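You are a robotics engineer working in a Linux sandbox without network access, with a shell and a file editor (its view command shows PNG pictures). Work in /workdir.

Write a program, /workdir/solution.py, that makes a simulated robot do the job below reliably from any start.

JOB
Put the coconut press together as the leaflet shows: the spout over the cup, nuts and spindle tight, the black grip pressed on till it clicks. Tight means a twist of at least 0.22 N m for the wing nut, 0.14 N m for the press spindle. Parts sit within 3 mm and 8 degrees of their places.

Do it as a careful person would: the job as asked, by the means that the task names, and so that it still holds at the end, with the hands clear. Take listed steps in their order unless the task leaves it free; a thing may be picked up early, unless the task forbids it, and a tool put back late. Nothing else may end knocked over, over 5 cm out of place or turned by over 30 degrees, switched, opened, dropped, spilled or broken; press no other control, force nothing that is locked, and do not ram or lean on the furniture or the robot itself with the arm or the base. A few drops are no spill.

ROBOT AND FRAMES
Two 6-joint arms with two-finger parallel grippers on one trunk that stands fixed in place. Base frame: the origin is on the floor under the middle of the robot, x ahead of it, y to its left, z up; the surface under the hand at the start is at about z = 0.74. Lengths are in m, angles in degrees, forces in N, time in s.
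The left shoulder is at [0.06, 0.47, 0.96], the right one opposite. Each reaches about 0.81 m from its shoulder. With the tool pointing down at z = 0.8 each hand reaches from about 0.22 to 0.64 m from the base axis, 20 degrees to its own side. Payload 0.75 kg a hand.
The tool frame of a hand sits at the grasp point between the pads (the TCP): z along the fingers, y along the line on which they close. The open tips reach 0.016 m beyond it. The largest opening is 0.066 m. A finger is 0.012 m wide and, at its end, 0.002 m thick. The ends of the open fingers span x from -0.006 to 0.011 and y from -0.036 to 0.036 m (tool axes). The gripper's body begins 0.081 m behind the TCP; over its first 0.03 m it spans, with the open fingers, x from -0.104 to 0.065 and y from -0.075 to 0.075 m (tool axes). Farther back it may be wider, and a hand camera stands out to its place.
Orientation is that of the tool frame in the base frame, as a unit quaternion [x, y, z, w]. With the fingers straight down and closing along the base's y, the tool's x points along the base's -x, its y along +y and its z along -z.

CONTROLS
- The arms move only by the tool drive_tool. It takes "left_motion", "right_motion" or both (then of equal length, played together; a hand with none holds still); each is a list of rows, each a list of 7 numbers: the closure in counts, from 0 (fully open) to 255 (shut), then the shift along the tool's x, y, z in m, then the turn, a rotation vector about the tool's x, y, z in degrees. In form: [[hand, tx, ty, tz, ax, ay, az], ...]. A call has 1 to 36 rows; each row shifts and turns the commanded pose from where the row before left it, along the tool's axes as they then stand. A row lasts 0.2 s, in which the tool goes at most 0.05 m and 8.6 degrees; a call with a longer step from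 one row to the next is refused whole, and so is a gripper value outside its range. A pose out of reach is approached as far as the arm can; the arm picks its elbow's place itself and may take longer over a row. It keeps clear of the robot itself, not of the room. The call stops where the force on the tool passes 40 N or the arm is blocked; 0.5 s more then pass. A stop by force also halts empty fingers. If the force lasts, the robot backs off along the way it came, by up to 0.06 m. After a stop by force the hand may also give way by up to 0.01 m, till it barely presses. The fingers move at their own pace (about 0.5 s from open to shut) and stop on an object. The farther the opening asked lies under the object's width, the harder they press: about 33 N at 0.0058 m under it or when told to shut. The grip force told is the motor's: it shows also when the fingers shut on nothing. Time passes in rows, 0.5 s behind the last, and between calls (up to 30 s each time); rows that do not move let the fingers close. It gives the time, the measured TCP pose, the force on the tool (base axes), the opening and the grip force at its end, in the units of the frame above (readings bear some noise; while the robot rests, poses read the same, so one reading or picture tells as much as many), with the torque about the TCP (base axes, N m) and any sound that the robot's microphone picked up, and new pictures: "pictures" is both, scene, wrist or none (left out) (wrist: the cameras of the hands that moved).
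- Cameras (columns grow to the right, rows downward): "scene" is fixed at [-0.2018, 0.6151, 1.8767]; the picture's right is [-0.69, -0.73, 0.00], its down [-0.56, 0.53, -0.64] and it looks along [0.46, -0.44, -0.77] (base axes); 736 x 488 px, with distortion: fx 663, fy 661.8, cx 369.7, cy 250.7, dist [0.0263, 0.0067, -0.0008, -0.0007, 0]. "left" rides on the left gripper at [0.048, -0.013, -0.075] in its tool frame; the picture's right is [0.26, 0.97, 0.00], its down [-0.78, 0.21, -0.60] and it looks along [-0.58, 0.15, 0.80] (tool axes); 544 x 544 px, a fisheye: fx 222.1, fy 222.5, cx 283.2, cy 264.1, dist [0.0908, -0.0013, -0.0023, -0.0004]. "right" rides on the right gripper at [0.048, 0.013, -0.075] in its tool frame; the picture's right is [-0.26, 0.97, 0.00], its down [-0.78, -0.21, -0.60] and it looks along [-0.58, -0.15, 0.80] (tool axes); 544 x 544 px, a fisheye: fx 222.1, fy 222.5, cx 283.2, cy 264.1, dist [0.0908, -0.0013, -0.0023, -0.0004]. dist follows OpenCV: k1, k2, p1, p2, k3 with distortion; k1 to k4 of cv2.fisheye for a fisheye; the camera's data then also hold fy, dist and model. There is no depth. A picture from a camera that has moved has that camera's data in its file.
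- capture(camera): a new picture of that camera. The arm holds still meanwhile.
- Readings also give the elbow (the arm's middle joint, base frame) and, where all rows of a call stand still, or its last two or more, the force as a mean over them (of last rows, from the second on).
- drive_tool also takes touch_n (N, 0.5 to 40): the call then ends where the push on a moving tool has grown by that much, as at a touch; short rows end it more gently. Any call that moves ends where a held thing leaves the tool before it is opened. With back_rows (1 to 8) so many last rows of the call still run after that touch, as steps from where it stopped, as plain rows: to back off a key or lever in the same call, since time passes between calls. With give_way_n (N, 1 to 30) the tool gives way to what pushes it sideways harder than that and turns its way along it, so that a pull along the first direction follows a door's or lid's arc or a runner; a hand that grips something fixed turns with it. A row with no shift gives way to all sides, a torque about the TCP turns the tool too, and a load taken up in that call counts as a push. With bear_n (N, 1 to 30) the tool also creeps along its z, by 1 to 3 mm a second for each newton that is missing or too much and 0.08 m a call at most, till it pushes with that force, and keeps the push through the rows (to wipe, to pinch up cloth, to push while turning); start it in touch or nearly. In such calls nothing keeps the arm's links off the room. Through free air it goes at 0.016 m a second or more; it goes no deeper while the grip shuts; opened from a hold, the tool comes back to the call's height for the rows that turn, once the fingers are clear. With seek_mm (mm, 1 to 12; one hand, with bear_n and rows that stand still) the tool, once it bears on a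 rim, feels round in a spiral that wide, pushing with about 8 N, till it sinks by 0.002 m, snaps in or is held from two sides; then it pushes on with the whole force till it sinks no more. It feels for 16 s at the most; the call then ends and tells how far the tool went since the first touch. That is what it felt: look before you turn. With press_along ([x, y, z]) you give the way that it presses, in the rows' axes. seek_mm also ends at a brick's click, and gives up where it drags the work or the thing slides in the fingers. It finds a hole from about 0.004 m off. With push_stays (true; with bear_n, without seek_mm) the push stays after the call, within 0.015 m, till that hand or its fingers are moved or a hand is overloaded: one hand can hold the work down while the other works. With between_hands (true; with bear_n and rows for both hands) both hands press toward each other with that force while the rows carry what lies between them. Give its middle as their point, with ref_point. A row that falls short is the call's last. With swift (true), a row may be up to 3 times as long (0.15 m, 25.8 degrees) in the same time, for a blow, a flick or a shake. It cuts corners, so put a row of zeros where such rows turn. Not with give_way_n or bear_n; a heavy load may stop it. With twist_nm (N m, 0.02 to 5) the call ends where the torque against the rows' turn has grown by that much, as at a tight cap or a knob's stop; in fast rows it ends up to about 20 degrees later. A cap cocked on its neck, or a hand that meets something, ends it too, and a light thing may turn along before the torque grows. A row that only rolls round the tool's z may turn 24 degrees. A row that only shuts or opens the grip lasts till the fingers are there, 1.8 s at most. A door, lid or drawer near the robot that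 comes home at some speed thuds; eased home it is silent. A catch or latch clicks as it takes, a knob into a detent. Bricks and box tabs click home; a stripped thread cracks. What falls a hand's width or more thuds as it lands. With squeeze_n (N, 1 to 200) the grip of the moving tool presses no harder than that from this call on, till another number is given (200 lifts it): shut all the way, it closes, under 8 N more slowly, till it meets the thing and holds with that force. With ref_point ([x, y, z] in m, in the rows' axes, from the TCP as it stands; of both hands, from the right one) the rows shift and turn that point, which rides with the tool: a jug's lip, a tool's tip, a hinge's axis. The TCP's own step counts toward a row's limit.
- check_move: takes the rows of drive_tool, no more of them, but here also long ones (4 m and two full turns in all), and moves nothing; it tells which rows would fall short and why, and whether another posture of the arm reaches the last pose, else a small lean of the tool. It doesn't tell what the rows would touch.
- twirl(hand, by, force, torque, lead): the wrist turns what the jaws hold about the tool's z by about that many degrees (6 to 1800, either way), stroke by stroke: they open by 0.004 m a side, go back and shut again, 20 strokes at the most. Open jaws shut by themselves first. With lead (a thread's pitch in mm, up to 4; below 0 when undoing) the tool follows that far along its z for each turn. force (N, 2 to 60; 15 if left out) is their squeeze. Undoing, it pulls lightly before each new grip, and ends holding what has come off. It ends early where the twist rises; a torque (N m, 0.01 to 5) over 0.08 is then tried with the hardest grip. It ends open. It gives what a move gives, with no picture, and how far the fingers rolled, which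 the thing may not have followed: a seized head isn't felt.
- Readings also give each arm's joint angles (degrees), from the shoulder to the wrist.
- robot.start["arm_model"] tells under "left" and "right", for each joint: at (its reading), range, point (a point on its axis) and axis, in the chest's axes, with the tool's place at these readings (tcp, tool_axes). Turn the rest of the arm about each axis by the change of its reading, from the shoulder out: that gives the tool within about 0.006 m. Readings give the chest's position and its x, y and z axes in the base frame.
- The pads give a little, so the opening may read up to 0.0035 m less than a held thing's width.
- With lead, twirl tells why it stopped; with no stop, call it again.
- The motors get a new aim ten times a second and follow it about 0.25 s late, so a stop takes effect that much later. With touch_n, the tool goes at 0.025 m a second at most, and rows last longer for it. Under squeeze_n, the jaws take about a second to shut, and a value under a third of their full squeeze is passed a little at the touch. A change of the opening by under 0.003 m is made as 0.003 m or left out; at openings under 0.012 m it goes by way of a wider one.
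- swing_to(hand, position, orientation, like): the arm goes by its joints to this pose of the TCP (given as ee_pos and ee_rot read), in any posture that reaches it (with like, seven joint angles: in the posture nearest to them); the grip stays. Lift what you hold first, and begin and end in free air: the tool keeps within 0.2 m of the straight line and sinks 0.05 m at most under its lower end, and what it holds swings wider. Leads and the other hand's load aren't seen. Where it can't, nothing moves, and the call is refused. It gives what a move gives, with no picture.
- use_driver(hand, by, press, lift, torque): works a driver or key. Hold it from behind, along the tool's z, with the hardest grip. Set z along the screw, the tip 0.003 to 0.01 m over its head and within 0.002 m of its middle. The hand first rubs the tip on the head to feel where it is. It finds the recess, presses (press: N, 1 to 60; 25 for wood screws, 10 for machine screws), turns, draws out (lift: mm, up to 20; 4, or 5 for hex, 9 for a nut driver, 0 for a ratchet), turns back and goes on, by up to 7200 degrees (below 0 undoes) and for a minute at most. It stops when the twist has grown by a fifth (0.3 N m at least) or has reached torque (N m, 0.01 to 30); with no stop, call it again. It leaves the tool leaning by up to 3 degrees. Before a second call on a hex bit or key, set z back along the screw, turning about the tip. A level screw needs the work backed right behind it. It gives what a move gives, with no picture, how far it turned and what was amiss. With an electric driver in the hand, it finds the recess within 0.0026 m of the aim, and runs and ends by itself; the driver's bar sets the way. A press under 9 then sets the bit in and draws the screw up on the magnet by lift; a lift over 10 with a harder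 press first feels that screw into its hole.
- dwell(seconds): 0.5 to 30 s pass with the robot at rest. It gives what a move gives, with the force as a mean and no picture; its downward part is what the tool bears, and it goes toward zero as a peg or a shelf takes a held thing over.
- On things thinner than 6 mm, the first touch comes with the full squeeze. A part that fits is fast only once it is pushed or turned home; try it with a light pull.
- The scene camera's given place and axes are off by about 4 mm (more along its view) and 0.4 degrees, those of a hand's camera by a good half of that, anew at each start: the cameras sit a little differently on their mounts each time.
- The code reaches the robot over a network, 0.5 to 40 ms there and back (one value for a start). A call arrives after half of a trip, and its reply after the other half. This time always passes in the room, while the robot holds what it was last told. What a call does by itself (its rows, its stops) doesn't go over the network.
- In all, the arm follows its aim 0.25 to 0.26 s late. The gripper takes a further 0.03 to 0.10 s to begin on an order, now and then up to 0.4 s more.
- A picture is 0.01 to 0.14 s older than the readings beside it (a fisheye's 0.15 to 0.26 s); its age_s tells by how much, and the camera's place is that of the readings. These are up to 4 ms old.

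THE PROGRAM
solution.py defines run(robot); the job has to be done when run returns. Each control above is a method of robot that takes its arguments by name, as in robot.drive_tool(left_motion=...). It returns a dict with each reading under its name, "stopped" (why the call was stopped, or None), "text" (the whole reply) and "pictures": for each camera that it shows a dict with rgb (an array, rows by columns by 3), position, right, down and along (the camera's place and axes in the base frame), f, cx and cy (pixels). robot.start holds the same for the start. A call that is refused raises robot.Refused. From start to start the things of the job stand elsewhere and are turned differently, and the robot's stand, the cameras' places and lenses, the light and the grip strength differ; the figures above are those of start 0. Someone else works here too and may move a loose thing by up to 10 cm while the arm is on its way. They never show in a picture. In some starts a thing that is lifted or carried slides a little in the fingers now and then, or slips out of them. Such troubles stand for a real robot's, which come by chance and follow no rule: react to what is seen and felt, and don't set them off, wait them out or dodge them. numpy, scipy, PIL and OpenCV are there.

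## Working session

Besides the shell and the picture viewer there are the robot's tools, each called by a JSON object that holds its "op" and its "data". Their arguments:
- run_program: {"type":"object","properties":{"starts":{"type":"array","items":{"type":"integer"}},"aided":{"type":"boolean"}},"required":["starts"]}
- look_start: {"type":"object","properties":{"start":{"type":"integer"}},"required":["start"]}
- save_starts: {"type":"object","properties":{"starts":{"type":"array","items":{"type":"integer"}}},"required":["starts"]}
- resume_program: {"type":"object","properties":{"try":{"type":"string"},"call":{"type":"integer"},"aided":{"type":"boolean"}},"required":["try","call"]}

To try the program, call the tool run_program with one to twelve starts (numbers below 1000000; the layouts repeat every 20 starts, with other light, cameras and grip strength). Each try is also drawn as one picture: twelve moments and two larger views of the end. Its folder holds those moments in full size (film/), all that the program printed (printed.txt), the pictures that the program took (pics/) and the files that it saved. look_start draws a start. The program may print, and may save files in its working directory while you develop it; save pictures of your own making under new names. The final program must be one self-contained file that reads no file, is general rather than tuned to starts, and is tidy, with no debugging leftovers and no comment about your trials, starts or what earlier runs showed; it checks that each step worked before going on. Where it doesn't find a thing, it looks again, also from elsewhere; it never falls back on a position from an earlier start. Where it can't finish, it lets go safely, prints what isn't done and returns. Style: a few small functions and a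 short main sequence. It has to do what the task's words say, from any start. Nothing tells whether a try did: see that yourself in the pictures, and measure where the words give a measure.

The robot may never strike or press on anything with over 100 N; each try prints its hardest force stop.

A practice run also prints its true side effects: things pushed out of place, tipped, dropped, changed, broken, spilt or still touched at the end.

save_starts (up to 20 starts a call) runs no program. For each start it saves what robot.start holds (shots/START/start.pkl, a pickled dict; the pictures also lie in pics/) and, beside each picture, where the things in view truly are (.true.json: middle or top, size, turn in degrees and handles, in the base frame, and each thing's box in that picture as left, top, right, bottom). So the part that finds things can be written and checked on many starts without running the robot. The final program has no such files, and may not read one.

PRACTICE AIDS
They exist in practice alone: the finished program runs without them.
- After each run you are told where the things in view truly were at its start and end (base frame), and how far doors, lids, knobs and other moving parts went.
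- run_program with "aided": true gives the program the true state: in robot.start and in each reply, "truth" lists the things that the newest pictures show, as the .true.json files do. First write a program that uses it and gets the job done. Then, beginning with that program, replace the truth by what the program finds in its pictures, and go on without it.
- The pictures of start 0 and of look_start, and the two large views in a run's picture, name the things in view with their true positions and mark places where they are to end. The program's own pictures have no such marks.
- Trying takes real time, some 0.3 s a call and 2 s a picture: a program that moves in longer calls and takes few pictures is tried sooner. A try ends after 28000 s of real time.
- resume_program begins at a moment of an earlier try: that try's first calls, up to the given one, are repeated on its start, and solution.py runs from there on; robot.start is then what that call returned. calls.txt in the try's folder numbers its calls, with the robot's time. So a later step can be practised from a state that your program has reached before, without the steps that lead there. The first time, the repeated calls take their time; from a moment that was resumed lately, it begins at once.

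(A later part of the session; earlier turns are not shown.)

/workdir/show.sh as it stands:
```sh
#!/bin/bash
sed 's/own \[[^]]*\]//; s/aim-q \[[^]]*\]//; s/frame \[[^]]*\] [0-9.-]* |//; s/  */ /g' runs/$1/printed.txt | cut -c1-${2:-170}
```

```bash
cd /workdir; ./show.sh 018_start3 170 | grep -v "sees frame" | grep -v sink | cut -c1-130
```

```text
 #485 sees wing nut True 0.49/1.00 moved [ 0.07 0.02 -0.09] | err [ 2.7 -5.2 1. ] tilt 1.2 true 1
 #487 sees wing nut True 0.55/1.00 moved [-0.01 -0.12 0.2 ] | err [ 2.3 -5.9 1.5] tilt 0.7 true 3
 hover [-0.37 -0.12 13.39] tilt 0.5
#499 rolled: tcp [409.58 -62.58 966.91] gap 39.0 F [ 0.7 -1.3 11.2] T [-0.03 -0.01 0.04] 
 j5 89.2 lag 0.68 off [-1.13 0.15 5.23] TRUE ([0.407, -0.057, 0.951], 51.0, 0, [0.939, 0.962])
 #502 sees wing nut True 0.48/1.00 moved [ 0.49 -0.16 -0.32] | err [ 1.2 -5.8 0.2] tilt 0.1 true 0
#509 back: tcp [408.24 -62.28 968.96] gap 52.0 F [-2.5 -2.7 -0.5] T [0.03 0.01 0.01] 
 j5 -91.9 lag 0.05 off [ 0.2 -0.05 6.71] TRUE ([0.407, -0.057, 0.951], 51.0, 0, [0.94, 0.962])
#510 shut: tcp [408.44 -62.78 968.78] gap 39.2 F [-2.8 -1.3 4.1] T [-0.16 0.03 -0.02] 
 j5 -92.0 lag 0.09 off [ 0.2 -0.05 6.71] TRUE ([0.407, -0.057, 0.951], 51.0, 0, [0.94, 0.962])
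#511 rolled: tcp [407.95 -61.85 968.04] gap 39.2 F [-0.7 -0.8 3. ] T [-0.1 0.13 0.04] 
 j5 89.7 lag 0.36 off [ 0.2 -0.05 6.71] TRUE ([0.407, -0.057, 0.95], -130.0, 0, [0.939, 0.961])
 #514 sees wing nut True 0.54/1.00 moved [ 0.33 -0.14 -0.18] | err [ 1.5 -5.8 0.4] tilt 0.0 true 0
#516 back: tcp [408.67 -63.18 966.7 ] gap 52.0 F [-0.4 -0.8 -1.2] T [ 0.05 -0.06 0. ] 
 j5 -91.2 lag 0.15 off [ 0.13 -0.05 5.93] TRUE ([0.407, -0.057, 0.95], -130.0, 0, [0.939, 0.961])
#517 shut: tcp [408.86 -63.28 967.2 ] gap 39.2 F [-2. -2. -2.7] T [ 0.13 -0.16 0. ] 
 j5 -91.2 lag 0.17 off [ 0.13 -0.05 5.93] TRUE ([0.407, -0.057, 0.95], -130.0, 0, [0.939, 0.961])
#518 rolled: tcp [407.19 -61.56 966.76] gap 39.2 F [ 0.8 0.8 -0.6] T [-0.01 0.08 0.05] 
 j5 89.3 lag 0.89 off [ 0.13 -0.05 5.93] TRUE ([0.407, -0.057, 0.949], 50.0, 0, [0.938, 0.96])
 #521 sees wing nut True 0.55/1.00 moved [ 0.28 -0.2 0.15] | err [ 1.9 -5.4 1. ] tilt 0.1 true 0
#524 back: tcp [408.92 -62.47 966.02] gap 52.0 F [3. 3.1 1.4] T [0. 0. 0.03] 
 j5 -91.1 lag -0.18 off [ 0.11 -0.07 5.42] TRUE ([0.407, -0.057, 0.949], 50.0, 0, [0.938, 0.96])
#525 shut: tcp [408.92 -63.18 965.92] gap 39.2 F [4. 4.3 3.2] T [-0.16 0.23 -0.01] 
 j5 -91.4 lag 0.13 off [ 0.11 -0.07 5.42] TRUE ([0.407, -0.057, 0.949], 50.0, 0, [0.938, 0.96])
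#526 rolled: tcp [407.34 -61.88 965.49] gap 39.2 F [ 0. 0.3 -0.8] T [0.06 0.02 0.08] 
 j5 89.4 lag 0.76 off [ 0.11 -0.07 5.42] TRUE ([0.407, -0.057, 0.949], -130.0, 0, [0.938, 0.96])
 #529 sees wing nut True 0.54/1.00 moved [ 0.38 -0.16 -0.11] | err [ 1.7 -6.1 0.2] tilt 0.0 true 0
#530 back: tcp [409.02 -62.79 967.79] gap 52.2 F [ 0.4 1.1 -1.3] T [-0.01 0. 0. ] 
 j5 -90.8 lag -0.17 off [ 0.15 -0.06 4.69] TRUE ([0.407, -0.057, 0.949], -130.0, 0, [0.938, 0.96])
#531 shut: tcp [408.62 -63.09 968. ] gap 39.2 F [-0.8 -2. -0.4] T [ 0.17 -0.08 -0.02] 
 j5 -91.2 lag 0.20 off [ 0.15 -0.06 4.69] TRUE ([0.407, -0.057, 0.949], -130.0, 0, [0.938, 0.96])
#532 rolled: tcp [407.85 -62.29 967.48] gap 39.2 F [0.4 1.5 0.3] T [-0.14 0.1 0.02] 
 j5 89.3 lag 0.88 off [ 0.15 -0.06 4.69] TRUE ([0.407, -0.057, 0.948], 50.0, 0, [0.937, 0.959])
 #535 sees wing nut True 0.55/1.00 moved [ 0.19 -0.03 0.22] | err [ 1.9 -6.2 0.9] tilt 0.1 true 0
#537 back: tcp [408.73 -62.69 965.51] gap 52.0 F [-3.5 -3.9 -0.9] T [ 0.06 -0.04 0.02] 
 j5 -90.9 lag 0.24 off [ 0.07 -0.01 4.26] TRUE ([0.407, -0.057, 0.948], 50.0, 0, [0.937, 0.959])
#538 shut: tcp [408.53 -62.89 965.46] gap 39.2 F [-5.7 -5. -1. ] T [ 0.23 -0.14 -0.01] 
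 j5 -90.9 lag 0.18 off [ 0.07 -0.01 4.26] TRUE ([0.407, -0.057, 0.948], 50.0, 0, [0.937, 0.959])
#539 rolled: tcp [408.35 -62.4 964.52] gap 39.2 F [-1.5 -0.5 3.4] T [-0.06 0.16 0.07] 
 j5 89.9 lag 0.32 off [ 0.07 -0.01 4.26] TRUE ([0.407, -0.057, 0.947], -130.0, 0, [0.936, 0.958])
 #542 sees wing nut True 0.53/1.00 moved [ 0.32 -0.01 -0.21] | err [ 1.9 -6.2 1.2] tilt 0.1 true 0
#552 back: tcp [409.33 -63.29 967.5 ] gap 52.2 F [-2.2 -2.3 -0.4] T [-0.05 -0.01 0.02] 
 j5 -90.9 lag 0.03 off [ 0.14 -0. 3.47] TRUE ([0.407, -0.057, 0.947], -130.0, 0, [0.936, 0.958])
#553 shut: tcp [409.33 -63.59 968.2 ] gap 39.2 F [-2.7 -3.3 4.5] T [-0.15 0.06 0.02] 
 j5 -91.0 lag 0.21 off [ 0.14 -0. 3.47] TRUE ([0.407, -0.057, 0.947], -130.0, 0, [0.936, 0.958])
#554 rolled: tcp [408.08 -61.78 967.42] gap 39.2 F [-1.2 -3.8 4.7] T [-0.23 0.22 0.03] 
 j5 89.8 lag 0.43 off [ 0.14 -0. 3.47] TRUE ([0.407, -0.057, 0.947], 50.0, 0, [0.936, 0.958])
 #557 sees wing nut True 0.56/1.00 moved [ 0.28 -0.17 -0.17] | err [ 2. -6.2 0.3] tilt 0.0 true 0
#562 back: tcp [409.15 -63.39 963.91] gap 52.2 F [-2.6 -2.8 -0.5] T [ 0.08 -0.08 0. ] 
 j5 -90.4 lag 0.01 off [ 0.11 -0.07 2.7 ] TRUE ([0.407, -0.057, 0.947], 50.0, 0, [0.936, 0.958])
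#563 shut: tcp [408.57 -63.38 965.96] gap 39.2 F [-5.6 -6.1 1.3] T [ 0.24 -0.19 -0.04] 
 j5 -90.4 lag -0.02 off [ 0.11 -0.07 2.7 ] TRUE ([0.407, -0.057, 0.947], 50.0, 0, [0.936, 0.958])
#564 rolled: tcp [408.47 -62.29 965.41] gap 39.2 F [-3.4 -3.6 0.1] T [-0.13 0.12 0.03] 
 j5 89.6 lag 0.34 off [ 0.11 -0.07 2.7 ] TRUE ([0.407, -0.057, 0.946], -129.0, 0, [0.935, 0.957])
 #567 sees wing nut True 0.55/1.00 moved [ 0.33 -0.13 0.04] | err [ 2.1 -6.1 0.8] tilt 0.0 true 0
#569 back: tcp [408.86 -63.19 964.55] gap 52.0 F [-2.3 -4.2 -1.9] T [ 0.08 -0.08 -0.02] 
 j5 -91.3 lag -0.33 off [ 0.14 -0.05 2.09] TRUE ([0.407, -0.057, 0.946], -129.0, 0, [0.935, 0.957])
#570 shut: tcp [409.05 -63.09 964.44] gap 39.2 F [-4. -5.5 -0.6] T [ 0.23 -0.12 0.02] 
 j5 -91.7 lag 0.07 off [ 0.14 -0.05 2.09] TRUE ([0.407, -0.057, 0.946], -129.0, 0, [0.935, 0.957])
#571 rolled: tcp [408.09 -62.09 963.74] gap 39.2 F [-2.3 -4.2 0.3] T [ 0.06 -0.15 0.04] 
 j5 89.7 lag 0.35 off [ 0.14 -0.05 2.09] TRUE ([0.407, -0.057, 0.946], 50.0, 0, [0.935, 0.957])
 #574 sees wing nut True 0.58/1.00 moved [ 0.29 -0.18 -0.17] | err [ 2. -6.2 0. ] tilt 0.0 true 0
#581 back: tcp [408.86 -63.39 964.34] gap 52.0 F [-0.6 0.6 -2.2] T [ 0.04 -0.08 0.01] 
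 j5 -90.4 lag -0.11 off [ 0.12 -0.07 1.3 ] TRUE ([0.407, -0.057, 0.946], 50.0, 0, [0.935, 0.957])
#582 shut: tcp [408.56 -63.29 964.73] gap 39.2 F [-0.7 -1.8 -6.5] T [ 0.11 -0.07 0.03] 
 j5 -90.4 lag -0.12 off [ 0.12 -0.07 1.3 ] TRUE ([0.407, -0.057, 0.946], 50.0, 0, [0.935, 0.957])
#583 rolled: tcp [407.79 -62.39 965.31] gap 39.2 F [ 3.5 3.6 -0.7] T [-0.11 0.09 0.01] 
 j5 89.2 lag 0.69 off [ 0.12 -0.07 1.3 ] TRUE ([0.407, -0.058, 0.945], -129.0, 0, [0.934, 0.956])
 #586 sees wing nut True 0.59/1.00 moved [ 0.38 -0.14 0.08] | err [ 2.1 -5.2 0.4] tilt 0.1 true 0
#588 back: tcp [409.16 -63.19 963.64] gap 52.0 F [-2. -0.2 0.6] T [ 0.01 0.07 -0.05] 
 j5 -91.7 lag -0.35 off [ 0.16 -0.05 0.72] TRUE ([0.407, -0.058, 0.945], -129.0, 0, [0.934, 0.956])
#589 shut: tcp [409.35 -63.6 961.35] gap 39.2 F [-2.6 -2.8 0.8] T [ 0.16 -0.12 -0.01] 
 j5 -91.8 lag -0.28 off [ 0.16 -0.05 0.72] TRUE ([0.407, -0.058, 0.945], -129.0, 0, [0.934, 0.956])
 j5 -87.3 lag 0.27 Tz 0.02 gap 39.2 [-2.8 -3.7 3. ]
 j5 -82.6 lag 0.52 Tz 0.06 gap 39.2 [-3.4 -3.1 1.5]
 j5 -77.4 lag 0.36 Tz 0.02 gap 39.2 [-4.4 -4.6 0.3]
 j5 -72.5 lag 0.42 Tz 0.05 gap 39.2 [-4.5 -5.3 0. ]
 j5 -67.4 lag 0.32 Tz 0.03 gap 39.2 [-2.5 -3.6 3.5]
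 j5 -62.4 lag 0.38 Tz 0.02 gap 39.2 [-2.4 -3.3 6.1]
 j5 -57.4 lag 0.34 Tz 0.03 gap 39.2 [-2.8 -4. 5.6]
 j5 -52.5 lag 0.39 Tz 0.08 gap 39.2 [-2.4 -2.6 6.9]
 j5 -47.7 lag 0.66 Tz 0.07 gap 39.2 [-1.7 -1.3 8.4]
 j5 -42.6 lag 0.57 Tz 0.04 gap 39.2 [-4.2 -3.8 0.7]
 j5 -37.8 lag 0.69 Tz 0.03 gap 39.2 [-5. -4.4 0.7]
 j5 -32.5 lag 0.42 Tz 0.03 gap 39.2 [-0.4 0.1 8.1]
 j5 -27.4 lag 0.37 Tz 0.04 gap 39.2 [-5.3 -6.9 -0.1]
 j5 -22.4 lag 0.30 Tz -0.02 gap 39.2 [-5. -3.7 -0.4]
 j5 -17.4 lag 0.33 Tz 0.04 gap 39.2 [-4.3 -4.5 -0.7]
 j5 -12.7 lag 0.61 Tz 0.08 gap 39.2 [-6.1 -5. -0.4]
 j5 -7.2 lag 0.18 Tz 0.06 gap 39.2 [-3.1 -3.2 3.2]
 j5 -2.4 lag 0.31 Tz 0.02 gap 39.2 [-5.1 -5. 1.7]
 j5 2.3 lag 0.62 Tz -0.01 gap 39.2 [-3.9 -3.1 4.5]
 j5 7.4 lag 0.54 Tz 0.03 gap 39.2 [-3. -1.1 5. ]
 j5 12.6 lag 0.37 Tz 0.03 gap 39.2 [-2.4 -1.7 7.5]
 j5 17.7 lag 0.21 Tz 0.04 gap 39.2 [-5.2 -6.8 -0.2]
 j5 22.6 lag 0.37 Tz 0.02 gap 39.2 [-2.2 -2.2 5.3]
 j5 27.4 lag 0.53 Tz 0.07 gap 39.2 [-5.5 -5.6 -0.1]
 j5 32.6 lag 0.33 Tz 0.00 gap 39.2 [-5.2 -4.8 0.1]
 j5 37.6 lag 0.34 Tz 0.04 gap 39.2 [-1.3 0.7 8.5]
 j5 42.2 lag 0.78 Tz 0.03 gap 39.2 [-2.7 -2.5 0.5]
 j5 47.4 lag 0.49 Tz 0.03 gap 39.2 [-4.4 -3. 1.1]
 j5 52.2 lag 0.78 Tz 0.04 gap 39.2 [-3.1 -2.7 0. ]
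 j5 57.7 lag 0.27 Tz 0.02 gap 39.2 [-2.6 -2.5 -0.5]
 j5 62.4 lag 0.54 Tz 0.05 gap 39.2 [-3.2 -2.7 0.3]
 j5 67.7 lag 0.23 Tz 0.04 gap 39.2 [-1.7 -1.5 0.1]
 j5 72.4 lag 0.56 Tz 0.02 gap 39.2 [-1. -0.6 2. ]
 j5 77.5 lag 0.47 Tz 0.06 gap 39.2 [-4.2 -4.1 -0.1]
 j5 82.5 lag 0.47 Tz 0.05 gap 39.2 [-6. -5.3 -0.2]
 j5 87.8 lag 0.16 Tz 0.09 gap 39.2 [-2.1 -1.3 1.6]
 j5 89.6 lag 0.56 Tz 0.05 gap 39.2 [-1.6 -1.1 5.7]
#626 rolled: tcp [408.57 -62.31 960.53] gap 39.2 F [-1.6 -1.1 5.7] T [-0.14 0.01 0.05] 
 j5 89.6 lag 0.56 off [ 0.16 -0.05 0.72] TRUE ([0.407, -0.058, 0.944], 52.0, 0, [0.933, 0.955])
 #629 sees wing nut True 0.56/1.00 moved [ 0.39 -0.11 0.18] | err [ 2.1 -5.4 1. ] tilt 0.0 true 0
#636 back: tcp [409.07 -62.8 963.43] gap 52.2 F [-0.3 -1.1 -1.3] T [ 0.06 -0.09 -0.03] 
 j5 -92.1 lag 0.15 off [ 0.16 -0.04 0.22] TRUE ([0.407, -0.058, 0.944], 52.0, 0, [0.933, 0.955])
#637 shut: tcp [408.77 -63.1 963.34] gap 39.2 F [1.5 2. 0. ] T [-0.17 0.05 0.01] 
 j5 -92.1 lag 0.14 off [ 0.16 -0.04 0.22] TRUE ([0.407, -0.058, 0.944], 52.0, 0, [0.933, 0.955])
 j5 -87.2 lag 0.32 Tz 0.06 gap 39.2 [ 0.1 -0.3 -2.2]
 j5 -82.1 lag 0.20 Tz 0.06 gap 39.2 [2.3 0.8 0.5]
 j5 -77.5 lag 0.54 Tz 0.05 gap 39.2 [-1. -0.8 -1. ]
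 j5 -72.4 lag 0.51 Tz 0.12 gap 39.2 [3.4 4.2 1.5]
 j5 -67.0 lag 0.08 Tz 0.03 gap 39.2 [-2.5 -3. -4.8]
 j5 -62.7 lag 0.75 Tz 0.01 gap 39.2 [-0.5 -1.1 0.4]
 j5 -57.1 lag 0.22 Tz 0.05 gap 39.2 [0.5 0.7 0.9]
 j5 -52.4 lag 0.51 Tz 0.08 gap 39.2 [ 2.1 0.4 -0.5]
 j5 -47.1 lag 0.20 Tz 0.02 gap 39.2 [-1.9 -1.8 -0.1]
 j5 -42.4 lag 0.45 Tz 0.09 gap 39.2 [1.8 1.3 1.9]
 j5 -37.2 lag 0.33 Tz 0.06 gap 39.2 [1.8 1.6 2.8]
 j5 -32.2 lag 0.27 Tz 0.02 gap 39.2 [-0.2 0.7 -0.4]
 j5 -27.5 lag 0.61 Tz 0.06 gap 39.2 [-0.7 -1.3 -5.3]
 j5 -22.4 lag 0.51 Tz 0.04 gap 39.2 [3.4 3. 1.2]
 j5 -17.3 lag 0.36 Tz 0.06 gap 39.2 [-0.2 -0.8 -1.2]
 j5 -12.3 lag 0.37 Tz 0.03 gap 39.2 [-1.2 -2.1 -4.7]
 j5 -7.4 lag 0.49 Tz 0.05 gap 39.2 [2.2 2.2 1.1]
 j5 -2.1 lag 0.19 Tz 0.05 gap 39.2 [2.4 2.3 0.5]
 j5 2.9 lag 0.16 Tz 0.05 gap 39.2 [ 1.1 1.6 -0.1]
 j5 7.5 lag 0.59 Tz 0.08 gap 39.2 [-0.7 -0.7 -1.1]
 j5 12.7 lag 0.42 Tz 0.00 gap 39.2 [-0.1 -1.4 -2. ]
 j5 17.7 lag 0.41 Tz 0.04 gap 39.2 [0.8 0.7 1.5]
 j5 22.8 lag 0.32 Tz 0.06 gap 39.2 [1.3 1.8 1.2]
 j5 27.7 lag 0.34 Tz 0.04 gap 39.2 [ 0.2 0.2 -0.4]
 j5 32.5 lag 0.60 Tz 0.02 gap 39.2 [-0.8 -1.1 -0.8]
 j5 37.5 lag 0.62 Tz 0.09 gap 39.2 [ 2.7 2.9 -1.3]
 j5 42.4 lag 0.65 Tz 0.07 gap 39.2 [ -2. -3.3 -10.5]
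 j5 47.5 lag 0.58 Tz 0.07 gap 39.2 [-1.5 -2.6 -7.6]
 j5 52.3 lag 0.78 Tz 0.10 gap 39.2 [ -2.5 -1.8 -10.2]
 j5 57.1 lag 0.97 Tz 0.11 gap 39.2 [-3.3 -3.8 -9.2]
 j5 61.7 lag 1.39 Tz 0.18 gap 39.2 [ 2.4 2.3 -2.5]
 j5 66.8 lag 1.29 Tz 0.21 gap 39.2 [ 1.8 0.9 -3.1]
 j5 71.5 lag 1.61 Tz 0.22 gap 39.2 [ 2.9 2.5 -3.4]
 j5 76.6 lag 1.45 Tz 0.14 gap 38.8 [ 1.5 1.3 -3.6]
 j5 82.6 lag 0.50 Tz 0.09 gap 38.2 [ 2.4 2.1 -1. ]
 j5 87.3 lag 0.82 Tz 0.08 gap 37.6 [ 0.7 -0.1 -4.2]
 j5 90.6 lag 0.24 Tz 0.04 gap 37.0 [ 0.8 0.5 -3.5]
#674 rolled: tcp [410.75 -64.32 966.22] gap 37.0 F [ 0.8 0.5 -3.5] T [ 0.07 -0.07 0.04] 
 j5 90.6 lag 0.24 off [ 0.16 -0.04 0.22] TRUE ([0.407, -0.058, 0.944], -108.0, 0, [0.933, 0.955])
 #677 sees wing nut True 0.36/1.00 moved [ 0.22 -0.17 0.1 ] | err [ 1.6 -5.3 0.4] tilt 0.0 true 0
#679 back: tcp [409.79 -63.07 962.35] gap 52.0 F [ 0.7 1.2 -0.9] T [-0.06 0.02 -0.01] 
 j5 -86.9 lag -0.01 off [ 0.09 -0.06 -0.34] TRUE ([0.408, -0.058, 0.944], -106.0, 0, [0.933, 0.955])
#680 shut: tcp [408.97 -67.98 964.26] gap 11.4 F [-7.4 -9.5 -0.1] T [ 0.04 -0.03 -0.13] 
 j5 -86.3 lag -0.55 off [ 0.09 -0.06 -0.34] TRUE ([0.415, -0.053, 0.944], -101.0, 0, [0.933, 0.955])
 j5 -81.7 lag -0.23 Tz -0.06 gap 11.0 [-2.4 -5.9 1.8]
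#682 end: tcp [409.67 -67.86 964.05] gap 11.0 F [-2.6 -4.7 1.7] T [-0.12 0.09 -0.05] 
 j5 -81.5 lag -0.38 off [ 0.09 -0.06 -0.34] TRUE ([0.415, -0.053, 0.944], -101.0, 0, [0.933, 0.955])
#685 end: tcp [410.46 -67.55 964.46] gap 52.4 F [ 0.6 0.9 -0.8] T [-0.09 0.03 0.01] 
 j5 -81.3 lag -0.24 off [ 0.09 -0.06 -0.34] TRUE ([0.415, -0.053, 0.944], -101.0, 0, [0.933, 0.955])
calls 685 cpu 3
```

```bash
cd /workdir && ls && ls p && wc -l p/*.py
```

```text
build.py
dev.py
off.py
p
pics
runs
shots
show.sh
solution.py
src
start0
tmp
a_geometry.py
b_vision.py
c_shapes.py
d_world.py
e_plan.py
f_bench.py
g_frame.py
h_place.py
x1.py
x2.py
x3.py
x4.py
x5.py
x6.py
x7.py
x8.py
x9.py
zz_debug.py
  114 p/a_geometry.py
  291 p/b_vision.py
  137 p/c_shapes.py
  280 p/d_world.py
   96 p/e_plan.py
  109 p/f_bench.py
  130 p/g_frame.py
  179 p/h_place.py
   56 p/x1.py
   19 p/x2.py
   11 p/x3.py
   51 p/x4.py
   36 p/x5.py
    8 p/x6.py
    5 p/x7.py
   31 p/x8.py
   47 p/x9.py
  122 p/zz_debug.py
 1722 total
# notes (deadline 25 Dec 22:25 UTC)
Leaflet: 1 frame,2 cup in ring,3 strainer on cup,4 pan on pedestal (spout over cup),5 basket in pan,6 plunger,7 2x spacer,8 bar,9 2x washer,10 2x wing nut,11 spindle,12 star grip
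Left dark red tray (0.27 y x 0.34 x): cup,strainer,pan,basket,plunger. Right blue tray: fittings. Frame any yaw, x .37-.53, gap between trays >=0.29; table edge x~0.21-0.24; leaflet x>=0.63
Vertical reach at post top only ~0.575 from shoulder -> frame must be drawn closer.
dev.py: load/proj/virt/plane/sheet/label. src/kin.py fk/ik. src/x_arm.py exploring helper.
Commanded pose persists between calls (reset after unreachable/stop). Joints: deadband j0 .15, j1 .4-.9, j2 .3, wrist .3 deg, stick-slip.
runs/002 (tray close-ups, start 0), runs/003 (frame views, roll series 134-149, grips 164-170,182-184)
src/vis.py: View, Shape (edges+occluders), Fit (edge fit). src/models.py: finger_outline (mount calibration; tip x -1.1..8.8, z 16.4, inner face slopes 5.7deg), finger_bulk. dev.bundle() refines shape params. dev.pairs(run) maps pics->log entries; dev.mount_of.
Frame (own axes, x along .2): plate h 8, pedestal r28 top z71 at y=+30, posts x=+-75.7 y=30 (foot r11.6 z14, lower r7 to z134, upper r4 to 204), ring y=-54 r 26..28 z~14. Reading error smooth (joint offsets ~2deg wrist), repeatable .4mm.
```

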